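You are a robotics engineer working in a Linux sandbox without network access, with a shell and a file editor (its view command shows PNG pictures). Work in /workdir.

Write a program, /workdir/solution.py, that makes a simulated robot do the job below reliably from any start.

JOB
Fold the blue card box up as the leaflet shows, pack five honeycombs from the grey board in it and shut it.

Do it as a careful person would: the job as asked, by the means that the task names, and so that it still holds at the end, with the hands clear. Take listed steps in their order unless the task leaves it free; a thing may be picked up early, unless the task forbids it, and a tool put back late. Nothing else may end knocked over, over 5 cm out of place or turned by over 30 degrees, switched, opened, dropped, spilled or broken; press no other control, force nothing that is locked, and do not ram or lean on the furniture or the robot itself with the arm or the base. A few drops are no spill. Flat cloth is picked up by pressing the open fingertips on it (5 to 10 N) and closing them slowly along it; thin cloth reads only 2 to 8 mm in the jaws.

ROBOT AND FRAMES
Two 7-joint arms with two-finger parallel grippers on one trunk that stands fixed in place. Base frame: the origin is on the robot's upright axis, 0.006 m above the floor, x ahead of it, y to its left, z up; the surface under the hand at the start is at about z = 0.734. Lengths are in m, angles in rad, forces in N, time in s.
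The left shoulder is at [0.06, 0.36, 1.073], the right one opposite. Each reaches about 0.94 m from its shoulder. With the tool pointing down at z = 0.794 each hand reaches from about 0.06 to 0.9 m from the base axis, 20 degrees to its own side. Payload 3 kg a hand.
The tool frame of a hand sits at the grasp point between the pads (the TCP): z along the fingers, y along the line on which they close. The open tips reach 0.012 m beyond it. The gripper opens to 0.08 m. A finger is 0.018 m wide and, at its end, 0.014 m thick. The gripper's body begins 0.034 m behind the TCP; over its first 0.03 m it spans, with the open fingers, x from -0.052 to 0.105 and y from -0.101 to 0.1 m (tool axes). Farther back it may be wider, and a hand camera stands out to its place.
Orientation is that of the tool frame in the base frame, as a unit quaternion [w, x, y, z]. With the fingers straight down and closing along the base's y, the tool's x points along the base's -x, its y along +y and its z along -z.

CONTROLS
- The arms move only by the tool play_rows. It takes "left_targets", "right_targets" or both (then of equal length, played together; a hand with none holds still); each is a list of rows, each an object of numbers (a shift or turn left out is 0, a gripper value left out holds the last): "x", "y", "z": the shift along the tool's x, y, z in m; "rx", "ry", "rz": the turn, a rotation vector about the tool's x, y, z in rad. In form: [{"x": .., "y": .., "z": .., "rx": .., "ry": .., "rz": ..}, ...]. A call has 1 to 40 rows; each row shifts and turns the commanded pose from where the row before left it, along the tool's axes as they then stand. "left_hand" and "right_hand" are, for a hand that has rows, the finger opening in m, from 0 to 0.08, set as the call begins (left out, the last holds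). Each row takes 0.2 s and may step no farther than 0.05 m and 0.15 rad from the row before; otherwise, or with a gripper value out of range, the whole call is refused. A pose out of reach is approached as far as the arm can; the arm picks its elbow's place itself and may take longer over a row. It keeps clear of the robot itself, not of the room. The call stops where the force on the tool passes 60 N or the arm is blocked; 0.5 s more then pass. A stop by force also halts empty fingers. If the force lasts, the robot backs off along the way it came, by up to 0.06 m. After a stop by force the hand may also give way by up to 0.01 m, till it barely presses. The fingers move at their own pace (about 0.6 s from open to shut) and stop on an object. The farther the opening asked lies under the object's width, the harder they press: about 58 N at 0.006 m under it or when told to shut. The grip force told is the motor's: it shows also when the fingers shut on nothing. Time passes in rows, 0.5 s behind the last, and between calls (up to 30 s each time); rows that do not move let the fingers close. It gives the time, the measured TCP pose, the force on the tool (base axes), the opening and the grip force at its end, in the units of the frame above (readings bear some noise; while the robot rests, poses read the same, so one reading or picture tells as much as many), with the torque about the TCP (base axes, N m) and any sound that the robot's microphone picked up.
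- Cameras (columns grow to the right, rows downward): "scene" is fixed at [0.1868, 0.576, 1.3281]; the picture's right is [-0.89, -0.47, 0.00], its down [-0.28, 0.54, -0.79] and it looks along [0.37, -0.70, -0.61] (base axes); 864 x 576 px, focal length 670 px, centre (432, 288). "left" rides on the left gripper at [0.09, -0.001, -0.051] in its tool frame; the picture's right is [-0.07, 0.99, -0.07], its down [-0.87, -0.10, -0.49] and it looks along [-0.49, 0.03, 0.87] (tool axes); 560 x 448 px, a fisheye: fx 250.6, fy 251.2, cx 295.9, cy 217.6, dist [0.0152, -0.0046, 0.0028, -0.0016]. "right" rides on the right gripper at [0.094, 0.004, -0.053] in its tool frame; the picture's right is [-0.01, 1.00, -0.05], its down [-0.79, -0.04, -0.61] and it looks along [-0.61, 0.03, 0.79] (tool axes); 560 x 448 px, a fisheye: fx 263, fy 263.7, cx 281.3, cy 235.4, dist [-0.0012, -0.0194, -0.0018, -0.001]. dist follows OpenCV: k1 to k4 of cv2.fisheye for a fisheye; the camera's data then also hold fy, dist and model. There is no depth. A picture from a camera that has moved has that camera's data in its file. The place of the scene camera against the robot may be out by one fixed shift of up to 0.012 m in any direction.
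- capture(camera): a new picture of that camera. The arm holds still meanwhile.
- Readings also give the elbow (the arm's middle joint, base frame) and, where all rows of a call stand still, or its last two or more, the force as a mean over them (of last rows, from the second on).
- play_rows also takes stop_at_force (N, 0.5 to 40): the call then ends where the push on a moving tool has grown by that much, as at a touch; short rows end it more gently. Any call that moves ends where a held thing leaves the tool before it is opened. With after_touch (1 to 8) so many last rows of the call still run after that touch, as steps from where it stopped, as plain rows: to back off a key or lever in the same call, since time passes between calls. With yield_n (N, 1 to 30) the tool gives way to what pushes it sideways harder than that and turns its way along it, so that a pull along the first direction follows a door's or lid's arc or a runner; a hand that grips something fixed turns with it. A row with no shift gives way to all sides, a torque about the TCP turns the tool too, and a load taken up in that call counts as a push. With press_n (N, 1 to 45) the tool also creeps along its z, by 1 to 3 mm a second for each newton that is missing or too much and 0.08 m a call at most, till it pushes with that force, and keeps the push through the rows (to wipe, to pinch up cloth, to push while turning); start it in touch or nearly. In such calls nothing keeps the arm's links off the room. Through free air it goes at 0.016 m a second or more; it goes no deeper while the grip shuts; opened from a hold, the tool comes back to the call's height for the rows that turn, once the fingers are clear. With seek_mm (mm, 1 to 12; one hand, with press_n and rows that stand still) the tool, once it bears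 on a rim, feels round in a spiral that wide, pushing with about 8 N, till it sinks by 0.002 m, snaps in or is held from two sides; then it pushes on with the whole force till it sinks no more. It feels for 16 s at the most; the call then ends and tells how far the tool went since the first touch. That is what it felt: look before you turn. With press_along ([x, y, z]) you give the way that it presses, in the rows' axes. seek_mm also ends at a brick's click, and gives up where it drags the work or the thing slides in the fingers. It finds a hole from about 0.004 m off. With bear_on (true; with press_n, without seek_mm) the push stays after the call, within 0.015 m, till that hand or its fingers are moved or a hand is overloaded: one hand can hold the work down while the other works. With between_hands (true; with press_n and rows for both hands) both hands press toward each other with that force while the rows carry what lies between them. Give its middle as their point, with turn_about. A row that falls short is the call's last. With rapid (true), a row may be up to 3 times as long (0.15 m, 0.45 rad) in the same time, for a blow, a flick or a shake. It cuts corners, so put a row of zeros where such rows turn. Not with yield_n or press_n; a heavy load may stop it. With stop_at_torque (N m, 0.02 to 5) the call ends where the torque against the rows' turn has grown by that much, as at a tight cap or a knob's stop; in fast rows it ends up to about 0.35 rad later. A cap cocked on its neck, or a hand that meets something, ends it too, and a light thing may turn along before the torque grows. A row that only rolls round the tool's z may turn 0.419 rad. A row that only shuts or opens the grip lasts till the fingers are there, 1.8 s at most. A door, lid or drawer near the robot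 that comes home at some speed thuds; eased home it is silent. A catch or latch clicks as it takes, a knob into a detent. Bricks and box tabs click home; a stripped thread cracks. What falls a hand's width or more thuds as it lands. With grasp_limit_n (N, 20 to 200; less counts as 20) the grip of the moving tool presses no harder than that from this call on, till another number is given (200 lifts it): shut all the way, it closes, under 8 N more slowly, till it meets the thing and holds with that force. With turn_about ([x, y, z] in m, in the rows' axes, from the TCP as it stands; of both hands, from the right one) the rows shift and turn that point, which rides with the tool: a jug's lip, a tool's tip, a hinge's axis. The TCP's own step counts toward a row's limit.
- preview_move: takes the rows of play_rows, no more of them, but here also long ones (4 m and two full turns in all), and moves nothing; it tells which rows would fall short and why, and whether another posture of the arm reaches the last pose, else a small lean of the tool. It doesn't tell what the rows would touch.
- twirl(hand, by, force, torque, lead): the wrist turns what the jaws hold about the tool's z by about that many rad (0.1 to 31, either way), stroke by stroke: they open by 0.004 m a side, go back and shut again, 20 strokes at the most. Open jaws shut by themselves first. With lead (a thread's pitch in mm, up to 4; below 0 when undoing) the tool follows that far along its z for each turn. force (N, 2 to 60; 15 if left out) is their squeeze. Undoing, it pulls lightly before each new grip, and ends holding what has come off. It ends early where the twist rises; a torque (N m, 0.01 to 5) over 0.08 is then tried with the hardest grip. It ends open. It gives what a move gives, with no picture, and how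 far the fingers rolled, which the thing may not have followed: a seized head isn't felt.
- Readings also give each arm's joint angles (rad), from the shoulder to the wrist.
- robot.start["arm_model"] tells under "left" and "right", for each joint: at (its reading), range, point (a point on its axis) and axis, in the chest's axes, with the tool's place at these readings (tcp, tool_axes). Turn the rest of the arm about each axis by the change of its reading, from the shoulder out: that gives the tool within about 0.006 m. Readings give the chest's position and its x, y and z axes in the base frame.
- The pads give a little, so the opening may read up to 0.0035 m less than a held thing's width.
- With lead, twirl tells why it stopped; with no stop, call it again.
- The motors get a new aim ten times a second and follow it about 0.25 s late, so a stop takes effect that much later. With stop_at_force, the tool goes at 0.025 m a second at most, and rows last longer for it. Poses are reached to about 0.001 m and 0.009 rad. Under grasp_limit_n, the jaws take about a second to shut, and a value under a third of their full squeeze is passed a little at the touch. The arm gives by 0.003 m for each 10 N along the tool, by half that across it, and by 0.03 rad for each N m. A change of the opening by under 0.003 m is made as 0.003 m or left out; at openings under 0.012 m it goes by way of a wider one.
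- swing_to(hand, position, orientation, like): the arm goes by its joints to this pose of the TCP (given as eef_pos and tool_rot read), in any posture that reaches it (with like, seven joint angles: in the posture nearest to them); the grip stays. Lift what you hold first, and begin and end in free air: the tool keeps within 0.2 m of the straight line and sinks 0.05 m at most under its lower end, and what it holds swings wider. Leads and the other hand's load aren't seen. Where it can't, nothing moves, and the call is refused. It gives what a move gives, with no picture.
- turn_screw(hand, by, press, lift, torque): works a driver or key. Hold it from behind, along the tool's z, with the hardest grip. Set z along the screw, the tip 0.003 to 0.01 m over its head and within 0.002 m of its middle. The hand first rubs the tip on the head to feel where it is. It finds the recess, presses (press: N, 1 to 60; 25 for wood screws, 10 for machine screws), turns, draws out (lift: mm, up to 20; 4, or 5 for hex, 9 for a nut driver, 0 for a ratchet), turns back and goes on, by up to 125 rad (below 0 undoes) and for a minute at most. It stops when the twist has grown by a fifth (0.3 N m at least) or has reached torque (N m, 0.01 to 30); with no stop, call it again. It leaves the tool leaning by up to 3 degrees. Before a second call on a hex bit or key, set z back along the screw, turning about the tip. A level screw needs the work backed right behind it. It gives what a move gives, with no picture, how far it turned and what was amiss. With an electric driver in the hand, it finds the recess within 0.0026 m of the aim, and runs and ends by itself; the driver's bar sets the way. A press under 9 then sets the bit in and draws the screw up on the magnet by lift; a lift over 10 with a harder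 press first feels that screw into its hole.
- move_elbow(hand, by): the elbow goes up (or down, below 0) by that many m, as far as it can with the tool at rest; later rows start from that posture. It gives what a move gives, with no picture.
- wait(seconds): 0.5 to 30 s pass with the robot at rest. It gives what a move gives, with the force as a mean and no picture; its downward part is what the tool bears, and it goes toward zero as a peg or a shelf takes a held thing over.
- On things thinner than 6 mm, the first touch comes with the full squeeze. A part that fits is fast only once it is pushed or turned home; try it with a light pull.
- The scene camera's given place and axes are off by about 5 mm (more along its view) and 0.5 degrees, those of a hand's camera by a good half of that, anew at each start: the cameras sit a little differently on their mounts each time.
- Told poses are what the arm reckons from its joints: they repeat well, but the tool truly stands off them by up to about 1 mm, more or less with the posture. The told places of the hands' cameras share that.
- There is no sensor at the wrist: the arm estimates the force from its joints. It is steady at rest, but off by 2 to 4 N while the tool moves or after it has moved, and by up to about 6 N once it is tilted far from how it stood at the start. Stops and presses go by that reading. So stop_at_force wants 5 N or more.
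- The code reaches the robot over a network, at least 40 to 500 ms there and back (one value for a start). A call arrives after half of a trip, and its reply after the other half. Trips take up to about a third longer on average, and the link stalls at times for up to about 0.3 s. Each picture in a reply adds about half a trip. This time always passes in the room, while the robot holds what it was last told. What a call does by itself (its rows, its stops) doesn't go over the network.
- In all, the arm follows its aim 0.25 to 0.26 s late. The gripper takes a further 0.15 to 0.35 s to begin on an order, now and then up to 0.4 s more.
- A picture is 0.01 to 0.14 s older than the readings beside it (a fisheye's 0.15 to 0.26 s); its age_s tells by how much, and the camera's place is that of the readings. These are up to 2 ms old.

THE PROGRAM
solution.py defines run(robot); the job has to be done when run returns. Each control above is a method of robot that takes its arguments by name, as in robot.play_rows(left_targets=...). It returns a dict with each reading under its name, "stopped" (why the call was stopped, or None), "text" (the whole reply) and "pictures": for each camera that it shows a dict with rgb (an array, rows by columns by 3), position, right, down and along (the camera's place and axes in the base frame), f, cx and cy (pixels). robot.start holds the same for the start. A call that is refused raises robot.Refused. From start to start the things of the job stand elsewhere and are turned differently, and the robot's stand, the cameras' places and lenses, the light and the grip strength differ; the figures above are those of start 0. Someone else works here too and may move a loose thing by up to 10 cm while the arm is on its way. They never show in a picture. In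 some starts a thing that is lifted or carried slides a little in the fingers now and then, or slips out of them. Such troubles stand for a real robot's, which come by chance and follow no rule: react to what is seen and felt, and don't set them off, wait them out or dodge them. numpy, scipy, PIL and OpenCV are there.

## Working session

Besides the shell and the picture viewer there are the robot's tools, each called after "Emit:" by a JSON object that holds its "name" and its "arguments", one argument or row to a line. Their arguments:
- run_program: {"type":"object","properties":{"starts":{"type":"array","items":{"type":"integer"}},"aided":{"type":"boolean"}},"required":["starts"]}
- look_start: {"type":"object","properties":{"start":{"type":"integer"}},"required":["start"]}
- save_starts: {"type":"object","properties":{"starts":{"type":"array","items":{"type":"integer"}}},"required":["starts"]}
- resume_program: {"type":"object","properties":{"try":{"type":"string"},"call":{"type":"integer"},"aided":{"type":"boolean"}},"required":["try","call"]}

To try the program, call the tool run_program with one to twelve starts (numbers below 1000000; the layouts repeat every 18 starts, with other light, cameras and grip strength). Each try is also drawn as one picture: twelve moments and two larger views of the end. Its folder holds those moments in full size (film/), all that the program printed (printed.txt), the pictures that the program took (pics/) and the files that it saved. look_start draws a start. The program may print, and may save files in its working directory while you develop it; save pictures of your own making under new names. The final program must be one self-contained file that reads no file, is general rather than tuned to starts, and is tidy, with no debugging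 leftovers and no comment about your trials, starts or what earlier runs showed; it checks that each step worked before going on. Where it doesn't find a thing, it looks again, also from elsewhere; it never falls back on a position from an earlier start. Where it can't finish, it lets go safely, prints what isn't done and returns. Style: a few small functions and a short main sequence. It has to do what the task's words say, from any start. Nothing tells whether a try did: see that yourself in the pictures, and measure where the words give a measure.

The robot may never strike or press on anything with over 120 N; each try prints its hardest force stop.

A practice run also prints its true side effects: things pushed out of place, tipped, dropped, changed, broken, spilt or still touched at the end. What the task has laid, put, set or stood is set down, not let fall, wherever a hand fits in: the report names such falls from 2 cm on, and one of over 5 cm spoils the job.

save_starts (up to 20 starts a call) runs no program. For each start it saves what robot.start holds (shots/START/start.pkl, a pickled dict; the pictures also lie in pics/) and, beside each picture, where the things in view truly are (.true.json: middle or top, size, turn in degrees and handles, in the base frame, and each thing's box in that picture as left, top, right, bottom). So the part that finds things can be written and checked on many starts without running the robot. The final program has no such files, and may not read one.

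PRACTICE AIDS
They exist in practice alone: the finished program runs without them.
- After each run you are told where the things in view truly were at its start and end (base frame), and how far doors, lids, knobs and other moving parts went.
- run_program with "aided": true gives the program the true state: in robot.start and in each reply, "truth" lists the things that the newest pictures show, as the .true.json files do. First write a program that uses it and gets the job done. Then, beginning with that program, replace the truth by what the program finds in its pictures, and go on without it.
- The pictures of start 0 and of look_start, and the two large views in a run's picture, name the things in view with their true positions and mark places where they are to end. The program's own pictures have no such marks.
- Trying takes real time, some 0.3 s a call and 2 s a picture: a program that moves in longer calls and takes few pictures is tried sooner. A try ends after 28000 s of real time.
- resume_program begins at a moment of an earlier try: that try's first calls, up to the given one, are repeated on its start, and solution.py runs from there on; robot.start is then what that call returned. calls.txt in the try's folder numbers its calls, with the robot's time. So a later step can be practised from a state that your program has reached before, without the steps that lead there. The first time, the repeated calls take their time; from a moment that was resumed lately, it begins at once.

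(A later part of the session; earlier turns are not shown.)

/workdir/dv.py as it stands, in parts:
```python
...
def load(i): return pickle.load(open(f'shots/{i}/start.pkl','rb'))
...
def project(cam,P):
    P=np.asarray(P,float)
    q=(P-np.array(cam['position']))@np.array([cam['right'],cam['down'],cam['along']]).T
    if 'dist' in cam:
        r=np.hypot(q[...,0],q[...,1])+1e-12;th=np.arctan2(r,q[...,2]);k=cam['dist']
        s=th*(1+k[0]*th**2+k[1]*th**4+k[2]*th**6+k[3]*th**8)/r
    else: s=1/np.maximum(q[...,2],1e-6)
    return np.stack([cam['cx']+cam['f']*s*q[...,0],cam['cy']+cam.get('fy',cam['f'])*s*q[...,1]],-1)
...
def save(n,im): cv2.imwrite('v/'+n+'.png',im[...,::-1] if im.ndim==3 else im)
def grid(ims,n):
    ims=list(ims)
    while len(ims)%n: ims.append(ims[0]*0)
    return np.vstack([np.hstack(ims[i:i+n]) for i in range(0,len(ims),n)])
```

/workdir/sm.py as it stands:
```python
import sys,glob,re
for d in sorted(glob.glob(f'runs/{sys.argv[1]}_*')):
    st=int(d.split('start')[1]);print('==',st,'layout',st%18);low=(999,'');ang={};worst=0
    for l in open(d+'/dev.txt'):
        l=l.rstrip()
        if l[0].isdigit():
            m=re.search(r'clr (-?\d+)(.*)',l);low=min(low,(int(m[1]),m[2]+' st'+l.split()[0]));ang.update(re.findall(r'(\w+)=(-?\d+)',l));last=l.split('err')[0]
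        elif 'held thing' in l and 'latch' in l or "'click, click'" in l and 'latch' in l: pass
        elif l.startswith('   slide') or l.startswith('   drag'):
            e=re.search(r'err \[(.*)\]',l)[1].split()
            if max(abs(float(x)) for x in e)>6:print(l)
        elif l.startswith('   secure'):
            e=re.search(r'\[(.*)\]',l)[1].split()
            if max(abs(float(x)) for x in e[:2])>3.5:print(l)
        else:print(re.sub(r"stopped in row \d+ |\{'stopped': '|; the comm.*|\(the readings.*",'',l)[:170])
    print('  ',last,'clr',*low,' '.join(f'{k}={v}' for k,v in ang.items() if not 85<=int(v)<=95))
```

Emit:
{"name": "run_program", "arguments": {
  "starts": [2,3,4,6,7,9,10,13],
  "aided": true
}}

```text
start 2: the program ran to its end; ended at 1015 s after 435 calls; force stops 0; side effects: none; picture: runs/059_start2/film.png
truly, at the start (base frame, m): blue card box middle [0.599, 0.105, 0.75], turned -131.0 degrees; honeycomb middle [0.604, -0.256, 0.775], turned -30.0 degrees; blue card box inside top [0.601, 0.104, 0.751], turned -131.0 degrees; honeycomb middle [0.537, -0.099, 0.775], turned -170.0 degrees; honeycomb middle [0.51, -0.154, 0.775], turned 33.0 degrees; honeycomb middle [0.563, -0.193, 0.775], turned -20.0 degrees; honeycomb middle [0.665, -0.212, 0.775], turned -22.0 degrees; blue card box left side middle [0.668, 0.183, 0.75], turned to 0.0 degrees (shut 90.0, open 0.0); blue card box left front ear middle [0.591, 0.25, 0.75], turned to -0.0 degrees (shut 90.0, open 0.0); blue card box front wall middle [0.525, 0.17, 0.75], turned to -0.0 degrees (shut 90.0, open 0.0); blue card box left back ear middle [0.742, 0.118, 0.75], turned to 0.0 degrees (shut 90.0, open 0.0); blue card box wall top middle [0.505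, 0.187, 0.75], turned to -0.0 degrees (shut 90.0, open 0.0); blue card box back wall middle [0.674, 0.04, 0.75], turned to -0.0 degrees (shut 90.0, open 0.0); blue card box inner wall middle [0.486, 0.204, 0.75], turned to 0.0 degrees (shut 90.0, open 0.0); blue card box right side middle [0.531, 0.026, 0.75], turned to 0.0 degrees (shut 90.0, open 0.0); blue card box right front ear middle [0.454, 0.094, 0.75], turned to -0.0 degrees (shut 90.0, open 0.0)
truly, at the end (base frame, m): blue card box middle [0.534, 0.075, 0.75], turned -9.0 degrees; blue card box wall top middle [0.522, 0.003, 0.795], turned to 89.6 degrees (shut 90.0, open 0.0); blue card box front wall middle [0.521, -0.001, 0.773], turned to 89.3 degrees (shut 90.0, open 0.0); blue card box lid flap middle [0.523, 0.011, 0.776], turned to 87.1 degrees (shut 90.0, open 0.0); blue card box inner wall middle [0.523, 0.006, 0.773], turned to 89.5 degrees (shut 90.0, open 0.0); grey board middle [0.584, -0.18, 0.757], turned 53.0 degrees; blue card box back wall middle [0.547, 0.152, 0.773], turned to 87.7 degrees (shut 90.0, open 0.0); blue card box lid middle [0.535, 0.082, 0.795], turned to 92.5 degrees (shut 90.0, open 0.0); blue card box right side middle [0.614, 0.062, 0.773], turned to 90.0 degrees (shut 90.0, open 0.0); blue card box left lid wing middle [0.46, 0.091, 0.778], turned to 94.6 degrees (shut 90.0, open 0.0); blue card box left side middle [0.454, 0.088, 0.773], turned to 90.0 degrees (shut 90.0, open 0.0)
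truly, parts that move: blue card box left side turns from 90 (shut) to 0 (open) degrees: 0 at the start, 0 to 148.9 on the way, 90 at the end; blue card box left front ear turns from 90 (shut) to 0 (open) degrees: -0 at the start, -38.2 to 134.2 on the way, 89.6 at the end; blue card box front wall turns from 90 (shut) to 0 (open) degrees: -0 at the start, -0 to 95.8 on the way, 89.3 at the end; blue card box left back ear turns from 90 (shut) to 0 (open) degrees: 0 at the start, -38.1 to 151.6 on the way, 89.7 at the end; blue card box wall top turns from 90 (shut) to 0 (open) degrees: -0 at the start, -0 to 98 on the way, 89.6 at the end; blue card box back wall turns from 90 (shut) to 0 (open) degrees: -0 at the start, -0.1 to 90.6 on the way, 87.7 at the end; blue card box inner wall turns from 90 (shut) to 0 (open) degrees: 0 at the start, 0 to 109.3 on the way, 89.5 at the end; blue card box right side turns from 90 (shut) to 0 (open) degrees: 0 at the start, 0 to 145.6 on the way, 90 at the end

start 3: the program ran to its end; ended at 746 s after 331 calls; force stops 0; side effects: cake board was pushed out of place; picture: runs/059_start3/film.png
truly, at the start (base frame, m): blue card box middle [0.478, 0.315, 0.738], turned -14.0 degrees; honeycomb middle [0.534, 0.002, 0.764], turned -86.0 degrees; blue card box inside top [0.479, 0.316, 0.74], turned -14.0 degrees; honeycomb middle [0.509, 0.067, 0.764], turned -173.0 degrees; honeycomb middle [0.368, 0.049, 0.764], turned -137.0 degrees; honeycomb middle [0.395, -0.002, 0.764], turned -80.0 degrees; honeycomb middle [0.455, 0.023, 0.764], turned 67.0 degrees; blue card box back wall middle [0.503, 0.411, 0.738], turned to -0.0 degrees (shut 90.0, open 0.0); blue card box right back ear middle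 [0.603, 0.385, 0.738], turned to 0.0 degrees (shut 90.0, open 0.0); blue card box lid middle [0.526, 0.502, 0.738], turned to 0.0 degrees (shut 90.0, open 0.0); blue card box right lid wing middle [0.618, 0.482, 0.738], turned to 0.0 degrees (shut 90.0, open 0.0); blue card box right side middle [0.579, 0.289, 0.738], turned to 0.0 degrees (shut 90.0, open 0.0); blue card box left back ear middle [0.402, 0.436, 0.738], turned to 0.0 degrees (shut 90.0, open 0.0); blue card box left lid wing middle [0.436, 0.528, 0.738], turned to 0.0 degrees (shut 90.0, open 0.0); blue card box lid flap middle [0.548, 0.589, 0.738], turned to 0.0 degrees (shut 90.0, open 0.0); blue card box left side middle [0.377, 0.34, 0.738], turned to 0.0 degrees (shut 90.0, open 0.0)
truly, at the end (base frame, m): blue card box middle [0.644, 0.006, 0.747], turned 6.0 degrees; honeycomb middle [0.485, -0.156, 0.764], turned -133.0 degrees; blue card box inside top [0.644, 0.008, 0.749], turned 6.0 degrees; honeycomb middle [0.516, -0.094, 0.764], turned 140.0 degrees; honeycomb middle [0.407, -0.003, 0.764], turned 176.0 degrees; honeycomb middle [0.388, -0.057, 0.764], turned -127.0 degrees; honeycomb middle [0.447, -0.084, 0.764], turned 20.0 degrees; blue card box lid flap middle [0.618, 0.266, 0.767], turned to 94.7 degrees (shut 90.0, open 0.0); blue card box wall top middle [0.651, -0.061, 0.801], turned to 85.8 degrees (shut 90.0, open 0.0); blue card box left lid wing middle [0.549, 0.192, 0.763], turned to 93.1 degrees (shut 90.0, open 0.0); blue card box front wall middle [0.651, -0.067, 0.779], turned to 89.4 degrees (shut 90.0, open 0.0); blue card box inner wall middle [0.651, -0.06, 0.779], turned to 93.2 degrees (shut 90.0, open 0.0); blue card box lid middle [0.625, 0.198, 0.745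], turned to -0.7 degrees (shut 90.0, open 0.0); blue card box right lid wing middle [0.718, 0.21, 0.746], turned to 0.2 degrees (shut 90.0, open 0.0); blue card box left back ear middle [0.58, 0.077, 0.761], turned to 87.1 degrees (shut 90.0, open 0.0); blue card box back wall middle [0.634, 0.105, 0.74], turned to 10.7 degrees (shut 90.0, open 0.0)
truly, parts that move: blue card box back wall turns from 90 (shut) to 0 (open) degrees: -0 at the start, -0.3 to 10.7 on the way, 10.7 at the end; blue card box right back ear turns from 90 (shut) to 0 (open) degrees: 0 at the start, -27.9 to 151.9 on the way, 86 at the end; blue card box lid turns from 90 (shut) to 0 (open) degrees: 0 at the start, -0.9 to 8 on the way, -0.7 at the end; blue card box right lid wing turns from 90 (shut) to 0 (open) degrees: 0 at the start, 0 to 0.2 on the way, 0.2 at the end; blue card box right side turns from 90 (shut) to 0 (open) degrees: 0 at the start, 0 to 146.1 on the way, 90.1 at the end; blue card box left back ear turns from 90 (shut) to 0 (open) degrees: 0 at the start, -32.7 to 148.9 on the way, 87.1 at the end; blue card box left lid wing turns from 90 (shut) to 0 (open) degrees: 0 at the start, 0 to 157.3 on the way, 93.1 at the end; blue card box lid flap turns from 90 (shut) to 0 (open) degrees: 0 at the start, 0 to 159.8 on the way, 94.7 at the end

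start 4: the program ran to its end; ended at 1271 s after 509 calls; force stops 0; side effects: none; picture: runs/059_start4/film.png
truly, at the start (base frame, m): blue card box middle [0.573, -0.001, 0.736], turned 28.0 degrees; honeycomb middle [0.355, -0.406, 0.762], turned -58.0 degrees; blue card box inside top [0.572, 0.001, 0.737], turned 28.0 degrees; honeycomb middle [0.486, -0.268, 0.762], turned 77.0 degrees; honeycomb middle [0.434, -0.337, 0.762], turned 179.0 degrees; honeycomb middle [0.335, -0.356, 0.762], turned -44.0 degrees; honeycomb middle [0.519, -0.343, 0.762], turned -54.0 degrees; blue card box right side middle [0.665, 0.048, 0.736], turned to 0.0 degrees (shut 90.0, open 0.0); blue card box front wall middle [0.619, -0.089, 0.736], turned to -0.0 degrees (shut 90.0, open 0.0); blue card box right front ear middle [0.713, -0.042, 0.736], turned to -0.0 degrees (shut 90.0, open 0.0); blue card box wall top middle [0.631, -0.111, 0.736], turned to -0.0 degrees (shut 90.0, open 0.0); blue card box inner wall middle [0.643, -0.134, 0.736], turned to 0.0 degrees (shut 90.0, open 0.0); blue card box back wall middle [0.527, 0.087, 0.736], turned to -0.0 degrees (shut 90.0, open 0.0); blue card box right back ear middle [0.619, 0.135, 0.736], turned to 0.0 degrees (shut 90.0, open 0.0); blue card box left side middle [0.481, -0.049, 0.736], turned to 0.0 degrees (shut 90.0, open 0.0); blue card box left front ear middle [0.528, -0.139, 0.736], turned to -0.0 degrees (shut 90.0, open 0.0)
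truly, at the end (base frame, m): blue card box wall top middle [0.526, -0.008, 0.781], turned to 90.4 degrees (shut 90.0, open 0.0); blue card box front wall middle [0.526, -0.011, 0.759], turned to 89.4 degrees (shut 90.0, open 0.0); blue card box lid flap middle [0.527, 0.0, 0.763], turned to 87.6 degrees (shut 90.0, open 0.0); blue card box inner wall middle [0.527, -0.004, 0.759], turned to 88.7 degrees (shut 90.0, open 0.0); blue card box back wall middle [0.549, 0.142, 0.759], turned to 87.8 degrees (shut 90.0, open 0.0); blue card box lid middle [0.538, 0.072, 0.781], turned to 92.1 degrees (shut 90.0, open 0.0); blue card box right side middle [0.618, 0.053, 0.759], turned to 89.4 degrees (shut 90.0, open 0.0); blue card box left lid wing middle [0.463, 0.08, 0.764], turned to 95.0 degrees (shut 90.0, open 0.0); blue card box left side middle [0.456, 0.077, 0.759], turned to 89.2 degrees (shut 90.0, open 0.0); grey board middle [0.423, -0.339, 0.744], turned -65.0 degrees; box leaflet middle [0.935, -0.149, 0.867], turned -93.0 degrees
truly, parts that move: blue card box right side turns from 90 (shut) to 0 (open) degrees: 0 at the start, 0 to 146.4 on the way, 89.4 at the end; blue card box front wall turns from 90 (shut) to 0 (open) degrees: -0 at the start, -0 to 105.9 on the way, 89.4 at the end; blue card box right front ear turns from 90 (shut) to 0 (open) degrees: -0 at the start, -27.9 to 162.7 on the way, 89.6 at the end; blue card box wall top turns from 90 (shut) to 0 (open) degrees: -0 at the start, -0 to 157.5 on the way, 90.4 at the end; blue card box inner wall turns from 90 (shut) to 0 (open) degrees: 0 at the start, 0 to 108.2 on the way, 88.7 at the end; blue card box back wall turns from 90 (shut) to 0 (open) degrees: -0 at the start, -0.1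 to 90.6 on the way, 87.8 at the end; blue card box right back ear turns from 90 (shut) to 0 (open) degrees: 0 at the start, -27.9 to 153.6 on the way, 90 at the end; blue card box left side turns from 90 (shut) to 0 (open) degrees: 0 at the start, 0 to 150.3 on the way, 89.2 at the end

start 6: the program ran to its end; ended at 1113 s after 490 calls; force stops 0; side effects: none; picture: runs/059_start6/film.png
truly, at the start (base frame, m): blue card box middle [0.462, 0.156, 0.736], turned 47.0 degrees; honeycomb middle [0.429, -0.228, 0.763], turned 73.0 degrees; blue card box inside top [0.461, 0.157, 0.737], turned 47.0 degrees; honeycomb middle [0.456, -0.114, 0.763], turned -36.0 degrees; honeycomb middle [0.453, -0.171, 0.763], turned -73.0 degrees; honeycomb middle [0.507, -0.223, 0.763], turned 71.0 degrees; honeycomb middle [0.381, -0.114, 0.763], turned 97.0 degrees; blue card box right front ear middle [0.608, 0.162, 0.736], turned to -0.0 degrees (shut 90.0, open 0.0); grey board middle [0.444, -0.165, 0.744], turned 9.0 degrees; blue card box right side middle [0.534, 0.232, 0.736], turned to 0.0 degrees (shut 90.0, open 0.0); blue card box wall top middle [0.553, 0.07, 0.736], turned to -0.0 degrees (shut 90.0, open 0.0); blue card box front wall middle [0.534, 0.088, 0.736], turned to -0.0 degrees (shut 90.0, open 0.0); blue card box inner wall middle [0.572, 0.052, 0.736], turned to 0.0 degrees (shut 90.0, open 0.0); box leaflet middle [0.901, 0.066, 0.867], turned -81.0 degrees; blue card box right back ear middle [0.462, 0.299, 0.736], turned to 0.0 degrees (shut 90.0, open 0.0); blue card box left front ear middle [0.465, 0.01, 0.736], turned to -0.0 degrees (shut 90.0, open 0.0)
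truly, at the end (base frame, m): blue card box middle [0.539, 0.09, 0.736], turned -9.0 degrees; honeycomb middle [0.541, 0.097, 0.747], turned -9.0 degrees; blue card box inside top [0.54, 0.091, 0.737], turned -9.0 degrees; honeycomb middle [0.518, 0.135, 0.747], turned 112.0 degrees; honeycomb middle [0.578, 0.127, 0.747], turned -69.0 degrees; honeycomb middle [0.508, 0.068, 0.747], turned 112.0 degrees; honeycomb middle [0.565, 0.06, 0.747], turned 112.0 degrees; blue card box lid middle [0.553, 0.179, 0.841], turned to 49.2 degrees (shut 90.0, open 0.0); blue card box lid flap middle [0.548, 0.148, 0.914], turned to 70.9 degrees (shut 90.0, open 0.0); blue card box left lid wing middle [0.475, 0.174, 0.841], turned to 92.9 degrees (shut 90.0, open 0.0); blue card box wall top middle [0.528, 0.017, 0.781], turned to 89.1 degrees (shut 90.0, open 0.0); blue card box front wall middle [0.528, 0.014, 0.758], turned to 89.4 degrees (shut 90.0, open 0.0); blue card box right lid wing middle [0.625, 0.151, 0.841], turned to 93.9 degrees (shut 90.0, open 0.0); blue card box back wall middle [0.553, 0.179, 0.753], turned to 51.9 degrees (shut 90.0, open 0.0); blue card box left back ear middle [0.495, 0.172, 0.758], turned to 86.3 degrees (shut 90.0, open 0.0); grey board middle [0.444, -0.165, 0.744], turned 9.0 degrees
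truly, parts that move: blue card box right front ear turns from 90 (shut) to 0 (open) degrees: -0 at the start, -22.2 to 133.2 on the way, 89.6 at the end; blue card box right side turns from 90 (shut) to 0 (open) degrees: 0 at the start, 0 to 144 on the way, 89.7 at the end; blue card box wall top turns from 90 (shut) to 0 (open) degrees: -0 at the start, -0 to 97.2 on the way, 89.1 at the end; blue card box front wall turns from 90 (shut) to 0 (open) degrees: -0 at the start, -0 to 96.3 on the way, 89.4 at the end; blue card box inner wall turns from 90 (shut) to 0 (open) degrees: 0 at the start, 0 to 109.2 on the way, 90 at the end; blue card box right back ear turns from 90 (shut) to 0 (open) degrees: 0 at the start, -22.2 to 152.6 on the way, 89.3 at the end; blue card box left front ear turns from 90 (shut) to 0 (open) degrees: -0 at the start, -26.8 to 134.3 on the way, 89.6 at the end; blue card box right lid wing turns from 90 (shut) to 0 (open) degrees: 0 at the start, 0 to 158.8 on the way, 93.9 at the end

start 7: the program ran to its end; ended at 1030 s after 423 calls; force stops 0; side effects: none; picture: runs/059_start7/film.png
truly, at the start (base frame, m): blue card box middle [0.548, 0.087, 0.738], turned -98.0 degrees; honeycomb middle [0.594, -0.185, 0.764], turned -106.0 degrees; blue card box inside top [0.549, 0.087, 0.74], turned -98.0 degrees; honeycomb middle [0.64, -0.232, 0.764], turned -148.0 degrees; honeycomb middle [0.591, -0.26, 0.764], turned -140.0 degrees; honeycomb middle [0.563, -0.137, 0.764], turned -118.0 degrees; honeycomb middle [0.626, -0.103, 0.764], turned -133.0 degrees; blue card box front wall middle [0.449, 0.101, 0.738], turned to -0.0 degrees (shut 90.0, open 0.0); blue card box wall top middle [0.424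, 0.104, 0.738], turned to -0.0 degrees (shut 90.0, open 0.0); blue card box inner wall middle [0.399, 0.108, 0.738], turned to 0.0 degrees (shut 90.0, open 0.0); blue card box right front ear middle [0.433, -0.002, 0.738], turned to -0.0 degrees (shut 90.0, open 0.0); blue card box right side middle [0.534, -0.016, 0.738], turned to 0.0 degrees (shut 90.0, open 0.0); blue card box left front ear middle [0.461, 0.204, 0.738], turned to -0.0 degrees (shut 90.0, open 0.0); blue card box left side middle [0.562, 0.19, 0.738], turned to 0.0 degrees (shut 90.0, open 0.0); blue card box back wall middle [0.646, 0.074, 0.738], turned to -0.0 degrees (shut 90.0, open 0.0); blue card box right back ear middle [0.631, -0.029, 0.738], turned to 0.0 degrees (shut 90.0, open 0.0)
truly, at the end (base frame, m): blue card box middle [0.536, 0.077, 0.738], turned -9.0 degrees; blue card box inside top [0.536, 0.079, 0.74], turned -9.0 degrees; blue card box wall top middle [0.524, 0.004, 0.783], turned to 89.6 degrees (shut 90.0, open 0.0); blue card box front wall middle [0.523, 0.001, 0.761], turned to 89.3 degrees (shut 90.0, open 0.0); blue card box lid flap middle [0.525, 0.012, 0.765], turned to 86.8 degrees (shut 90.0, open 0.0); blue card box inner wall middle [0.524, 0.008, 0.761], turned to 89.5 degrees (shut 90.0, open 0.0); grey board middle [0.617, -0.178, 0.745], turned -171.0 degrees; blue card box back wall middle [0.548, 0.154, 0.761], turned to 87.2 degrees (shut 90.0, open 0.0); blue card box lid middle [0.537, 0.084, 0.783], turned to 92.7 degrees (shut 90.0, open 0.0); blue card box right lid wing middle [0.611, 0.069, 0.766], turned to 93.7 degrees (shut 90.0, open 0.0); blue card box right side middle [0.616, 0.064, 0.761], turned to 89.7 degrees (shut 90.0, open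 0.0); blue card box left side middle [0.455, 0.09, 0.761], turned to 89.1 degrees (shut 90.0, open 0.0)
truly, parts that move: blue card box front wall turns from 90 (shut) to 0 (open) degrees: -0 at the start, -0 to 95.8 on the way, 89.3 at the end; blue card box wall top turns from 90 (shut) to 0 (open) degrees: -0 at the start, -0 to 98 on the way, 89.6 at the end; blue card box inner wall turns from 90 (shut) to 0 (open) degrees: 0 at the start, 0 to 109.8 on the way, 89.5 at the end; blue card box right front ear turns from 90 (shut) to 0 (open) degrees: -0 at the start, -26.9 to 136.5 on the way, 89.6 at the end; blue card box right side turns from 90 (shut) to 0 (open) degrees: 0 at the start, 0 to 145.7 on the way, 89.7 at the end; blue card box left front ear turns from 90 (shut) to 0 (open) degrees: -0 at the start, -43.7 to 134.8 on the way, 89.6 at the end; blue card box left side turns from 90 (shut) to 0 (open) degrees: 0 at the start, 0 to 150.3 on the way, 89.1 at the end; blue card box back wall turns from 90 (shut) to 0 (open) degrees: -0 at the start, -0.1 to 90.6 on the way, 87.2 at the end

start 9: the program ran to its end; ended at 967 s after 420 calls; force stops 0; side effects: none; picture: runs/059_start9/film.png
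truly, at the start (base frame, m): blue card box middle [0.51, 0.278, 0.743], turned -75.0 degrees; honeycomb middle [0.582, -0.042, 0.767], turned 155.0 degrees; blue card box inside top [0.511, 0.278, 0.745], turned -75.0 degrees; honeycomb middle [0.444, -0.068, 0.767], turned 62.0 degrees; honeycomb middle [0.485, -0.12, 0.767], turned -80.0 degrees; honeycomb middle [0.511, -0.042, 0.767], turned 165.0 degrees; honeycomb middle [0.561, 0.006, 0.767], turned 97.0 degrees; blue card box right side middle [0.537, 0.177, 0.743], turned to 0.0 degrees (shut 90.0, open 0.0); blue card box right front ear middle [0.439, 0.15, 0.743], turned to -0.0 degrees (shut 90.0, open 0.0); blue card box front wall middle [0.414, 0.251, 0.743], turned to -0.0 degrees (shut 90.0, open 0.0); blue card box wall top middle [0.389, 0.244, 0.743], turned to -0.0 degrees (shut 90.0, open 0.0); blue card box right back ear middle [0.632, 0.204, 0.743], turned to 0.0 degrees (shut 90.0, open 0.0); blue card box back wall middle [0.605, 0.304, 0.743], turned to -0.0 degrees (shut 90.0, open 0.0); blue card box inner wall middle [0.364, 0.238, 0.743], turned to 0.0 degrees (shut 90.0, open 0.0); blue card box left side middle [0.482, 0.378, 0.743], turned to 0.0 degrees (shut 90.0, open 0.0); blue card box left front ear middle [0.384, 0.351, 0.743], turned to -0.0 degrees (shut 90.0, open 0.0)
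truly, at the end (base frame, m): blue card box wall top middle [0.439, 0.091, 0.788], turned to 91.0 degrees (shut 90.0, open 0.0); blue card box front wall middle [0.438, 0.088, 0.766], turned to 89.3 degrees (shut 90.0, open 0.0); blue card box lid flap middle [0.442, 0.099, 0.771], turned to 87.0 degrees (shut 90.0, open 0.0); grey board middle [0.526, -0.056, 0.75], turned 134.0 degrees; blue card box inner wall middle [0.44, 0.094, 0.766], turned to 88.1 degrees (shut 90.0, open 0.0); blue card box lid middle [0.466, 0.167, 0.789], turned to 92.4 degrees (shut 90.0, open 0.0); blue card box right side middle [0.541, 0.133, 0.766], turned to 89.8 degrees (shut 90.0, open 0.0); blue card box back wall middle [0.49, 0.233, 0.766], turned to 87.2 degrees (shut 90.0, open 0.0); blue card box left lid wing middle [0.394, 0.189, 0.772], turned to 93.8 degrees (shut 90.0, open 0.0); blue card box left side middle [0.387, 0.187, 0.766], turned to 89.7 degrees (shut 90.0, open 0.0)
truly, parts that move: blue card box right side turns from 90 (shut) to 0 (open) degrees: 0 at the start, 0 to 146.5 on the way, 89.8 at the end; blue card box right front ear turns from 90 (shut) to 0 (open) degrees: -0 at the start, -27.9 to 131.9 on the way, 89.6 at the end; blue card box front wall turns from 90 (shut) to 0 (open) degrees: -0 at the start, -0 to 95.8 on the way, 89.3 at the end; blue card box wall top turns from 90 (shut) to 0 (open) degrees: -0 at the start, -0 to 97.7 on the way, 91 at the end; blue card box right back ear turns from 90 (shut) to 0 (open) degrees: 0 at the start, -27.9 to 151.4 on the way, 89.4 at the end; blue card box back wall turns from 90 (shut) to 0 (open) degrees: -0 at the start, -0.2 to 90.6 on the way, 87.2 at the end; blue card box inner wall turns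 from 90 (shut) to 0 (open) degrees: 0 at the start, 0 to 110.6 on the way, 88.1 at the end; blue card box left side turns from 90 (shut) to 0 (open) degrees: 0 at the start, 0 to 147.7 on the way, 89.7 at the end

start 10: the program ran to its end; ended at 1034 s after 423 calls; force stops 0; side effects: none; picture: runs/059_start10/film.png
truly, at the start (base frame, m): blue card box middle [0.441, 0.193, 0.732], turned -48.0 degrees; honeycomb middle [0.529, -0.134, 0.758], turned -65.0 degrees; blue card box inside top [0.442, 0.194, 0.734], turned -48.0 degrees; honeycomb middle [0.624, -0.266, 0.758], turned 51.0 degrees; honeycomb middle [0.674, -0.164, 0.758], turned 49.0 degrees; honeycomb middle [0.562, -0.199, 0.758], turned -147.0 degrees; honeycomb middle [0.496, -0.206, 0.758], turned -105.0 degrees; blue card box right back ear middle [0.584, 0.18, 0.732], turned to 0.0 degrees (shut 90.0, open 0.0); blue card box right side middle [0.51, 0.115, 0.732], turned to 0.0 degrees (shut 90.0, open 0.0); blue card box back wall middle [0.515, 0.258, 0.732], turned to -0.0 degrees (shut 90.0, open 0.0); blue card box right lid wing middle [0.65, 0.252, 0.732], turned to 0.0 degrees (shut 90.0, open 0.0); blue card box lid middle [0.586, 0.321, 0.732], turned to 0.0 degrees (shut 90.0, open 0.0); blue card box right front ear middle [0.434, 0.047, 0.732], turned to -0.0 degrees (shut 90.0, open 0.0); blue card box left back ear middle [0.446, 0.336, 0.732], turned to 0.0 degrees (shut 90.0, open 0.0); grey board middle [0.586, -0.204, 0.74], turned 80.0 degrees; blue card box lid flap middle [0.653, 0.38, 0.732], turned to 0.0 degrees (shut 90.0, open 0.0)
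truly, at the end (base frame, m): blue card box middle [0.532, 0.069, 0.732], turned -9.0 degrees; blue card box wall top middle [0.521, -0.004, 0.777], turned to 92.1 degrees (shut 90.0, open 0.0); blue card box front wall middle [0.52, -0.007, 0.755], turned to 89.4 degrees (shut 90.0, open 0.0); blue card box lid flap middle [0.522, 0.005, 0.758], turned to 86.3 degrees (shut 90.0, open 0.0); blue card box inner wall middle [0.521, 0.0, 0.755], turned to 87.0 degrees (shut 90.0, open 0.0); grey board middle [0.586, -0.204, 0.74], turned 80.0 degrees; blue card box lid middle [0.533, 0.076, 0.777], turned to 93.3 degrees (shut 90.0, open 0.0); blue card box back wall middle [0.544, 0.146, 0.755], turned to 87.3 degrees (shut 90.0, open 0.0); blue card box right side middle [0.613, 0.056, 0.755], turned to 89.7 degrees (shut 90.0, open 0.0); blue card box left side middle [0.452, 0.082, 0.755], turned to 90.1 degrees (shut 90.0, open 0.0); box leaflet middle [0.904, 0.005, 0.864], turned -89.0 degrees
truly, parts that move: blue card box right back ear turns from 90 (shut) to 0 (open) degrees: 0 at the start, -27.9 to 151.7 on the way, 89.4 at the end; blue card box right side turns from 90 (shut) to 0 (open) degrees: 0 at the start, 0 to 146.4 on the way, 89.7 at the end; blue card box back wall turns from 90 (shut) to 0 (open) degrees: -0 at the start, -0.1 to 90.6 on the way, 87.3 at the end; blue card box right lid wing turns from 90 (shut) to 0 (open) degrees: 0 at the start, 0 to 156.8 on the way, 92.8 at the end; blue card box lid turns from 90 (shut) to 0 (open) degrees: 0 at the start, -3.1 to 93.3 on the way, 93.3 at the end; blue card box right front ear turns from 90 (shut) to 0 (open) degrees: -0 at the start, -27.9 to 132.6 on the way, 89.6 at the end; blue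 card box left back ear turns from 90 (shut) to 0 (open) degrees: 0 at the start, -40.5 to 150.7 on the way, 89.4 at the end; blue card box lid flap turns from 90 (shut) to 0 (open) degrees: 0 at the start, 0 to 161.7 on the way, 86.3 at the end

start 13: the program ran to its end; ended at 1149 s after 501 calls; force stops 2, the hardest at 60 N; side effects: none; picture: runs/059_start13/film.png
truly, at the start (base frame, m): blue card box middle [0.506, -0.126, 0.743], turned -140.0 degrees; honeycomb middle [0.42, -0.413, 0.769], turned 78.0 degrees; blue card box inside top [0.507, -0.127, 0.745], turned -140.0 degrees; honeycomb middle [0.413, -0.332, 0.769], turned -133.0 degrees; honeycomb middle [0.372, -0.286, 0.769], turned 105.0 degrees; honeycomb middle [0.504, -0.358, 0.769], turned 15.0 degrees; honeycomb middle [0.331, -0.322, 0.769], turned -27.0 degrees; grey board middle [0.403, -0.346, 0.751], turned -127.0 degrees; blue card box left side middle [0.586, -0.059, 0.743], turned to 0.0 degrees (shut 90.0, open 0.0); blue card box left back ear middle [0.649, -0.135, 0.743], turned to 0.0 degrees (shut 90.0, open 0.0); blue card box left front ear middle [0.521, 0.019, 0.743], turned to -0.0 degrees (shut 90.0, open 0.0); blue card box back wall middle [0.569, -0.202, 0.743], turned to -0.0 degrees (shut 90.0, open 0.0); blue card box front wall middle [0.443, -0.049, 0.743], turned to -0.0 degrees (shut 90.0, open 0.0); blue card box right lid wing middle [0.558, -0.337, 0.743], turned to 0.0 degrees (shut 90.0, open 0.0); blue card box wall top middle [0.426, -0.029, 0.743], turned to -0.0 degrees (shut 90.0, open 0.0); blue card box left lid wing middle [0.703, -0.217, 0.743], turned to 0.0 degrees (shut 90.0, open 0.0)
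truly, at the end (base frame, m): blue card box middle [0.537, 0.065, 0.743], turned -12.0 degrees; honeycomb middle [0.541, 0.073, 0.754], turned 108.0 degrees; blue card box inside top [0.537, 0.066, 0.745], turned -12.0 degrees; honeycomb middle [0.518, 0.115, 0.754], turned 49.0 degrees; honeycomb middle [0.577, 0.102, 0.754], turned 169.0 degrees; honeycomb middle [0.504, 0.045, 0.754], turned 168.0 degrees; honeycomb middle [0.56, 0.032, 0.754], turned 48.0 degrees; blue card box lid flap middle [0.559, 0.169, 0.928], turned to 70.1 degrees (shut 90.0, open 0.0); blue card box lid middle [0.56, 0.177, 0.849], turned to 33.9 degrees (shut 90.0, open 0.0); blue card box left lid wing middle [0.482, 0.176, 0.854], turned to 92.7 degrees (shut 90.0, open 0.0); blue card box wall top middle [0.521, -0.007, 0.789], turned to 88.2 degrees (shut 90.0, open 0.0); blue card box right lid wing middle [0.631, 0.145, 0.854], turned to 93.6 degrees (shut 90.0, open 0.0); blue card box front wall middle [0.521, -0.011, 0.766], turned to 89.4 degrees (shut 90.0, open 0.0); blue card box inner wall middle [0.522, -0.004, 0.767], turned to 90.9 degrees (shut 90.0, open 0.0); blue card box back wall middle [0.556, 0.154, 0.761], turned to 49.2 degrees (shut 90.0, open 0.0); blue card box left back ear middle [0.497, 0.149, 0.766], turned to 88.0 degrees (shut 90.0, open 0.0)
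truly, parts that move: blue card box left side turns from 90 (shut) to 0 (open) degrees: 0 at the start, 0 to 142.1 on the way, 89.1 at the end; blue card box left back ear turns from 90 (shut) to 0 (open) degrees: 0 at the start, -17.1 to 150.2 on the way, 88 at the end; blue card box left front ear turns from 90 (shut) to 0 (open) degrees: -0 at the start, -17.1 to 131.9 on the way, 89.6 at the end; blue card box back wall turns from 90 (shut) to 0 (open) degrees: -0 at the start, -0.2 to 90.6 on the way, 49.2 at the end; blue card box front wall turns from 90 (shut) to 0 (open) degrees: -0 at the start, -0 to 94.4 on the way, 89.4 at the end; blue card box right lid wing turns from 90 (shut) to 0 (open) degrees: 0 at the start, 0 to 158.1 on the way, 93.6 at the end; blue card box wall top turns from 90 (shut) to 0 (open) degrees: -0 at the start, -0 to 97.3 on the way, 88.2 at the end; blue card box left lid wing turns from 90 (shut) to 0 (open) degrees: 0 at the start, 0 to 156.8 on the way, 92.7 at the end
```

```bash
cd /workdir; python sm.py 059
```

```text
== 10 layout 10
   slide 21 to [540. 130. 731. -40.] err [-9.7  2.3  0. ] 0.0
   secure 246 [ 0.   3.6 13.1] 0.6
   15 shut call 423 t 1033  clr 11  l7 edge 180 st7 
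== 13 layout 13
  ! 19 slide:557 (right hand): the force on the tool passed its limit at 60 N 
  X slide 19 (right hand): the force on the tool passed  ['slide:557']
  X secure 19 (right hand): the force on the tool passed  ['secure:585', 'slide:557']
  X calibrate 19 (right hand): the force on the tool passed  ['calibrate:477', 'secure:585', 'slide:557']
  ! 30 slide:557 (right hand): the force on the tool passed its limit at 60 N 
  X slide 30 (right hand): the force on the tool passed  ['slide:557']
  X secure 30 (right hand): the force on the tool passed  ['secure:585', 'slide:557']
  X calibrate 30 (right hand): the force on the tool passed  ['calibrate:477', 'secure:585', 'slide:557']
  ! 199 astride:684 (right hand): the held thing left the tool
   gauge False 449 [76, 92, 34, 90, 90]
  X fold 449 the flap doesn't go in behind the front wall ['shut:858']
   gauge False 472 [88, 32, 85, 90, 90]
  X fold 472 (left hand): the force on the tool changed ['shut:851']
   secure 475 [ -4.2 -12.4  -0.9] 1.9
   gauge False 484 [88, 32, 88, 90, 90]
  X fold 484 (right hand): the force on the tool changed ['shut:850']
   secure 487 [-5.5 -9.3 -0.9] 3.8
   gauge False 498 [46, 59, 85, 90, 90]
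  X fold 498 (left hand): the force on the tool changed ['shut:851']
FAILED Stuck('no success in 4 tries') ['<lambda>:1007', 'persist:936']
   15 shut call 498 t 1145  clr 10  edge edge 204 st7 FLAP=70 BW=49 LID=34
== 2 layout 2
   slide 20 to [551. 127. 749. -74.] err [-8.8  2.  -0.4] -0.9
   15 shut call 435 t 1014  clr 12  edge edge 181 st7 
== 3 layout 3
   slide 20 to [459. 339. 737. -20.] err [ 8.7  2.9 -0.7] 0.8
  X fold 276 (left hand): the force on the tool changed  ['fold_wing:724', 'crease:624', 'feel_edge:601']
   gauge True 292 [69]
  X secure 309 the right hand came down on a wall ['secure:589', 'hold:403']
  X fold 309 the right hand came down on a wall ['secure:589', 'hold:403']
  X secure 315 the right hand came down on a wall ['secure:589', 'hold:403']
  X fold 315 the right hand came down on a wall ['secure:589', 'hold:403']
  X secure 321 the right hand came down on a wall ['secure:589', 'hold:403']
  X fold 321 the right hand came down on a wall ['secure:589', 'hold:403']
  X secure 327 the right hand came down on a wall ['secure:589', 'hold:403']
  X fold 327 the right hand came down on a wall ['secure:589', 'hold:403']
FAILED Stuck('no success in 4 tries') ['<lambda>:1007', 'persist:936']
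   13 back call 328 t 745  clr 8  wrist l6 119 st5 BW=8
== 4 layout 4
   gauge False 199 [51]
  MOVED? 201 [ 4.6  1.9 -0.4] 3.7
  X fold 223 (right hand): the force on the tool change ['fold_front:702']
  X fold 243 (right hand): the force on the tool change ['fold_front:702']
   secure 488 [-3.5  5.  -0.4] -0.6
   15 shut call 509 t 1270  clr 12  l7 edge 266 st7 
== 6 layout 6
   secure 255 [-1.8  4.1 11.9] -0.2
   secure 267 [-3.6  2.8 11.9] -1.2
   gauge False 436 [46, 56, 64, 87, 90]
   gauge False 450 [46, 53, 67, 90, 90]
  X fold 450 (left hand): the force on the tool changed ['shut:851']
   gauge False 473 [49, 50, 70, 90, 90]
  X fold 473 (left hand): the force on the tool changed ['shut:851']
   gauge False 487 [49, 50, 70, 90, 90]
  X fold 487 (left hand): the force on the tool changed ['shut:851']
FAILED Stuck('no success in 4 tries') ['<lambda>:1007', 'persist:936']
   15 shut call 487 t 1109  clr 11  edge edge 181 st7 FLAP=71 BW=52 LID=49
== 7 layout 7
   15 shut call 423 t 1028  clr 12  edge edge 170 st7 
== 9 layout 9
   15 shut call 420 t 967  clr 7  wrist l7 259 st11 
```

```bash
cd /workdir; grep -h "^1[34]" runs/059_start{6,13,7}/dev.txt; python pv.py 059 6 416 434; echo; python pv.py 059 13 432 447; echo;  python pv.py 059 7 407 421
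```

```text
13 back call 310 t 732 err [-1.5  1.  -0.1] -0.5 BW=38 FLAP=54 clr 14 edge l7 303
14 pack call 411 t 930 err [-1.2  2.  -0.1] -0.6  clr 33 edge hand 388
13 back call 333 t 786 err [-1.8  0.  -0.9] 0.6 BW=37 FLAP=56 clr 15 edge l7 326
14 pack call 430 t 992 err [-1.4 -1.3 -0.9] 0.3  clr 35 edge hand 429
13 back call 301 t 754 err [-0.7 -2.3 -0.6] 0.5 BW=37 FLAP=55 clr 17 edge l7 295
14 pack call 398 t 963 err [ 0.9 -2.  -0.6] -0.2  clr 34 edge hand 325
416 941 shut:847  l [  0.6 353.4  47.4] F[-2  1  0] w0 FLAP=54 WT=89 FW=89 IW=90 LW=94 RW=94 LFE=90 e [-1.7  2.2 -0.1] -0.9
417 944 shut:848  l [  0.1 353.8   5.5] F[-1 -1  1] w0 
418 946 shut:849  r [  0.5 -97.9  58.3] F[-1  0  1] w0 RS=90 LS=89 RBE=90
419 948 shut:850  r [  0.7 -87.3  34.3] F[-1  0  0] w0 LBE=84
420 956 shut:851  l [ -0.  172.7  73.3] F[-1  2  1] w0 LID=6 BW=74 e [-2.3  0.1 -0.1] 0.1
421 962 shut:851  l [ 0.2 92.6 35.7] F[-1  2  4] w0 BW=91 LBE=90 LID=50 FLAP=37
422 965 shut:853  r [   1.  -128.8   98.4] F[-2  0 -1] w0 FLAP=53 LID=47 e [-2.2 -7.  -0.1] 1.1
423 966 shut:854  l [-0.1 93.1 31.9] F[-2  1  0] w0 LID=65 e [ -2.7 -10.1  -0.1] 1.1
424 970 shut:855  r [ -0.4 -63.3  74.8] F[ 0 -3  1] w0 FLAP=118 LID=69 e [-2.5  1.1 -0.1] 1.1
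425 972 shut:856  l [-0.  92.7 34.7] F[0 4 1] w0 r [  0.9 -74.7  53.3] F[-1 -1  1] w0 FLAP=105 LID=81 e [-4.1 -1.2 -0.1] 1.1
426 974 shut:859  r [   0.5 -167.7   97.8] F[0 0 1] w0 FLAP=95
427 975 shut:860  l [ 0.1 96.9 36.1] F[-1  2  0] w0 BW=87 LID=92
428 978 shut:861  l [ -1.  163.3 120.2] F[-2 -1  0] w0 LID=51 FLAP=71 BW=55
429 980 shut:862  r [  0.6 -50.9  75.6] F[-2  0 -1] w0 
430 982 shut:863  r [  0.5 -51.3  48.4] F[-2  1  0] w0 
431 989 wait:377  
432 990 withdraw:428  r [  28.  -167.5  189.7] F[-1 -1 -1] w0 LBE=87
433 993 withdraw:428  l [-35.7 216.9 189.9] F[-1  0 -2] w0 LID=49 BW=52

435 1002 shut:847  l [  0.8 355.   45.7] F[ 0  2 -2] w0 FLAP=56 WT=88 FW=89 IW=91 RW=94 LW=93 RS=90 BW=37 e [-1.1 -1.3 -0.9] 0.2
436 1005 shut:848  l [  0.7 355.5   3.7] F[ 2  3 -2] w0 
437 1006 shut:849  r [  0.4 -98.3  57.1] F[-1  1 -1] w0 LS=89 RBE=89 LBE=88
438 1009 shut:850  r [  0.6 -87.4  33.9] F[-2  0  0] w0 
439 1017 shut:851  l [ -0.1 179.   73.2] F[ 2  3 -2] w0 LID=6 BW=72
440 1024 shut:851  l [ 0.9 94.2 35.5] F[-1  4  1] w0 BW=91 LBE=90 LID=49 FLAP=44
441 1026 shut:853  r [   0.2 -128.5   97.8] F[0 2 0] w0 FLAP=53 LID=43 e [  0.2 -14.3  -0.9] 1.2
442 1027 shut:854  l [-0.4 94.1 31.8] F[-1  2 -1] w0 LID=58 e [ -1.1 -23.7  -0.9] 1.2
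443 1031 shut:855  r [  0.1 -65.7  75.6] F[ -3 -11   2] w0 FLAP=128 BW=86
444 1034 shut:856 S l [ 2.5 98.5 41.1] F[0 2 4] w0 r [  0.7 -78.2  51.2] F[-2  0  0] w0 FLAP=113 BW=89 LID=64 e [  1.5 -21.2  -0.9] 0.2
445 1035 withdraw:428  r [  30.1 -167.1  190.5] F[-2  1  0] w0 FLAP=70
446 1038 withdraw:428  l [-39.8 214.7 190.3] F[-1  2 -2] w0 LID=34 e [  -0.3 -101.7   -0.9] -0.8

407 990 shut:851  l [ -0.2 177.5  72.6] F[-1  0  0] w0 WT=90 FW=89 IW=90 RFE=90 LID=6 BW=72 RS=90 LS=89 LW=94
408 996 shut:851  l [ 1.1 93.1 35.4] F[-3  1  3] w0 BW=91 RBE=90 LBE=90 LID=49 FLAP=40
409 999 shut:853  r [   0.1 -127.7   97.5] F[ 1 -2 -1] w0 FLAP=53
410 1000 shut:854  l [ 0.6 92.4 31.2] F[0 1 3] w0 LID=68
411 1004 shut:855  r [  0.6 -63.   74. ] F[ 0 -2  0] w0 FLAP=115 BW=87 LID=72
412 1006 shut:856  l [ 0.6 93.2 34.4] F[-1  1  3] w0 r [  0.2 -74.5  52.6] F[ 1 -2  0] w0 FLAP=101 BW=90 LID=82
413 1009 shut:859  r [  -0.1 -168.6   96.4] F[ 2 -1 -1] w0 RW=94 FLAP=96
414 1010 shut:860  l [ 0.9 97.3 36.2] F[-1 -3  2] w0 BW=87 LID=92
415 1012 shut:861  l [ -0.2 164.  120.3] F[ 0 -1  2] w0 FLAP=87
416 1014 shut:862  r [ -0.1 -50.2  74.8] F[-1  0  0] w0 
417 1017 shut:863  r [  0.  -50.6  48.1] F[-1 -1  1] w0 
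418 1023 wait:377  
419 1026 withdraw:428  r [  28.6 -166.   188.5] F[ 1 -1 -1] w0 
420 1028 withdraw:428  l [-37.9 217.5 189. ] F[0 0 1] w0 
```

```bash
cd /workdir; python - <<'E'
from dv import *
import prog as P
from scipy.spatial.transform import Rotation as R
C=[]
for i in range(18):
    s=load(i);p=s['pictures']['scene']
    for h in 'left','right':
        t=np.array(s[h+'_eef_pos']);d=t-np.array(p['position']);uv=project(p,t+[0,0,.07])
        if 60<uv[0]<800 and 60<uv[1]<520:C.append((abs(d[0])/np.linalg.norm(d)+abs(d[2])/np.linalg.norm(d),i,h,uv,np.linalg.norm(d)))
ims=[]
for _,i,h,uv,d in sorted(C,key=lambda c:c[0])[:3]:
    s=load(i);p=s['pictures']['scene'];t=np.array(s[h+'_eef_pos']);k=400/(p['f']*.26/d)
    im=cv2.warpAffine(np.asarray(p['rgb']),np.array([[k,0,200-k*uv[0]],[0,k,200-k*uv[1]]]),(400,400),flags=cv2.INTER_CUBIC)
    for x in (.03,.052):
        for z in(.034,.064,.103):cv2.circle(im,((project(p,t+[x,0,z])-uv)*k+200).astype(int).tolist(),2,(255,0,0),-1)
    ims.append(im)
save('a',grid(ims,3))
E
```

```text
(no output)
```

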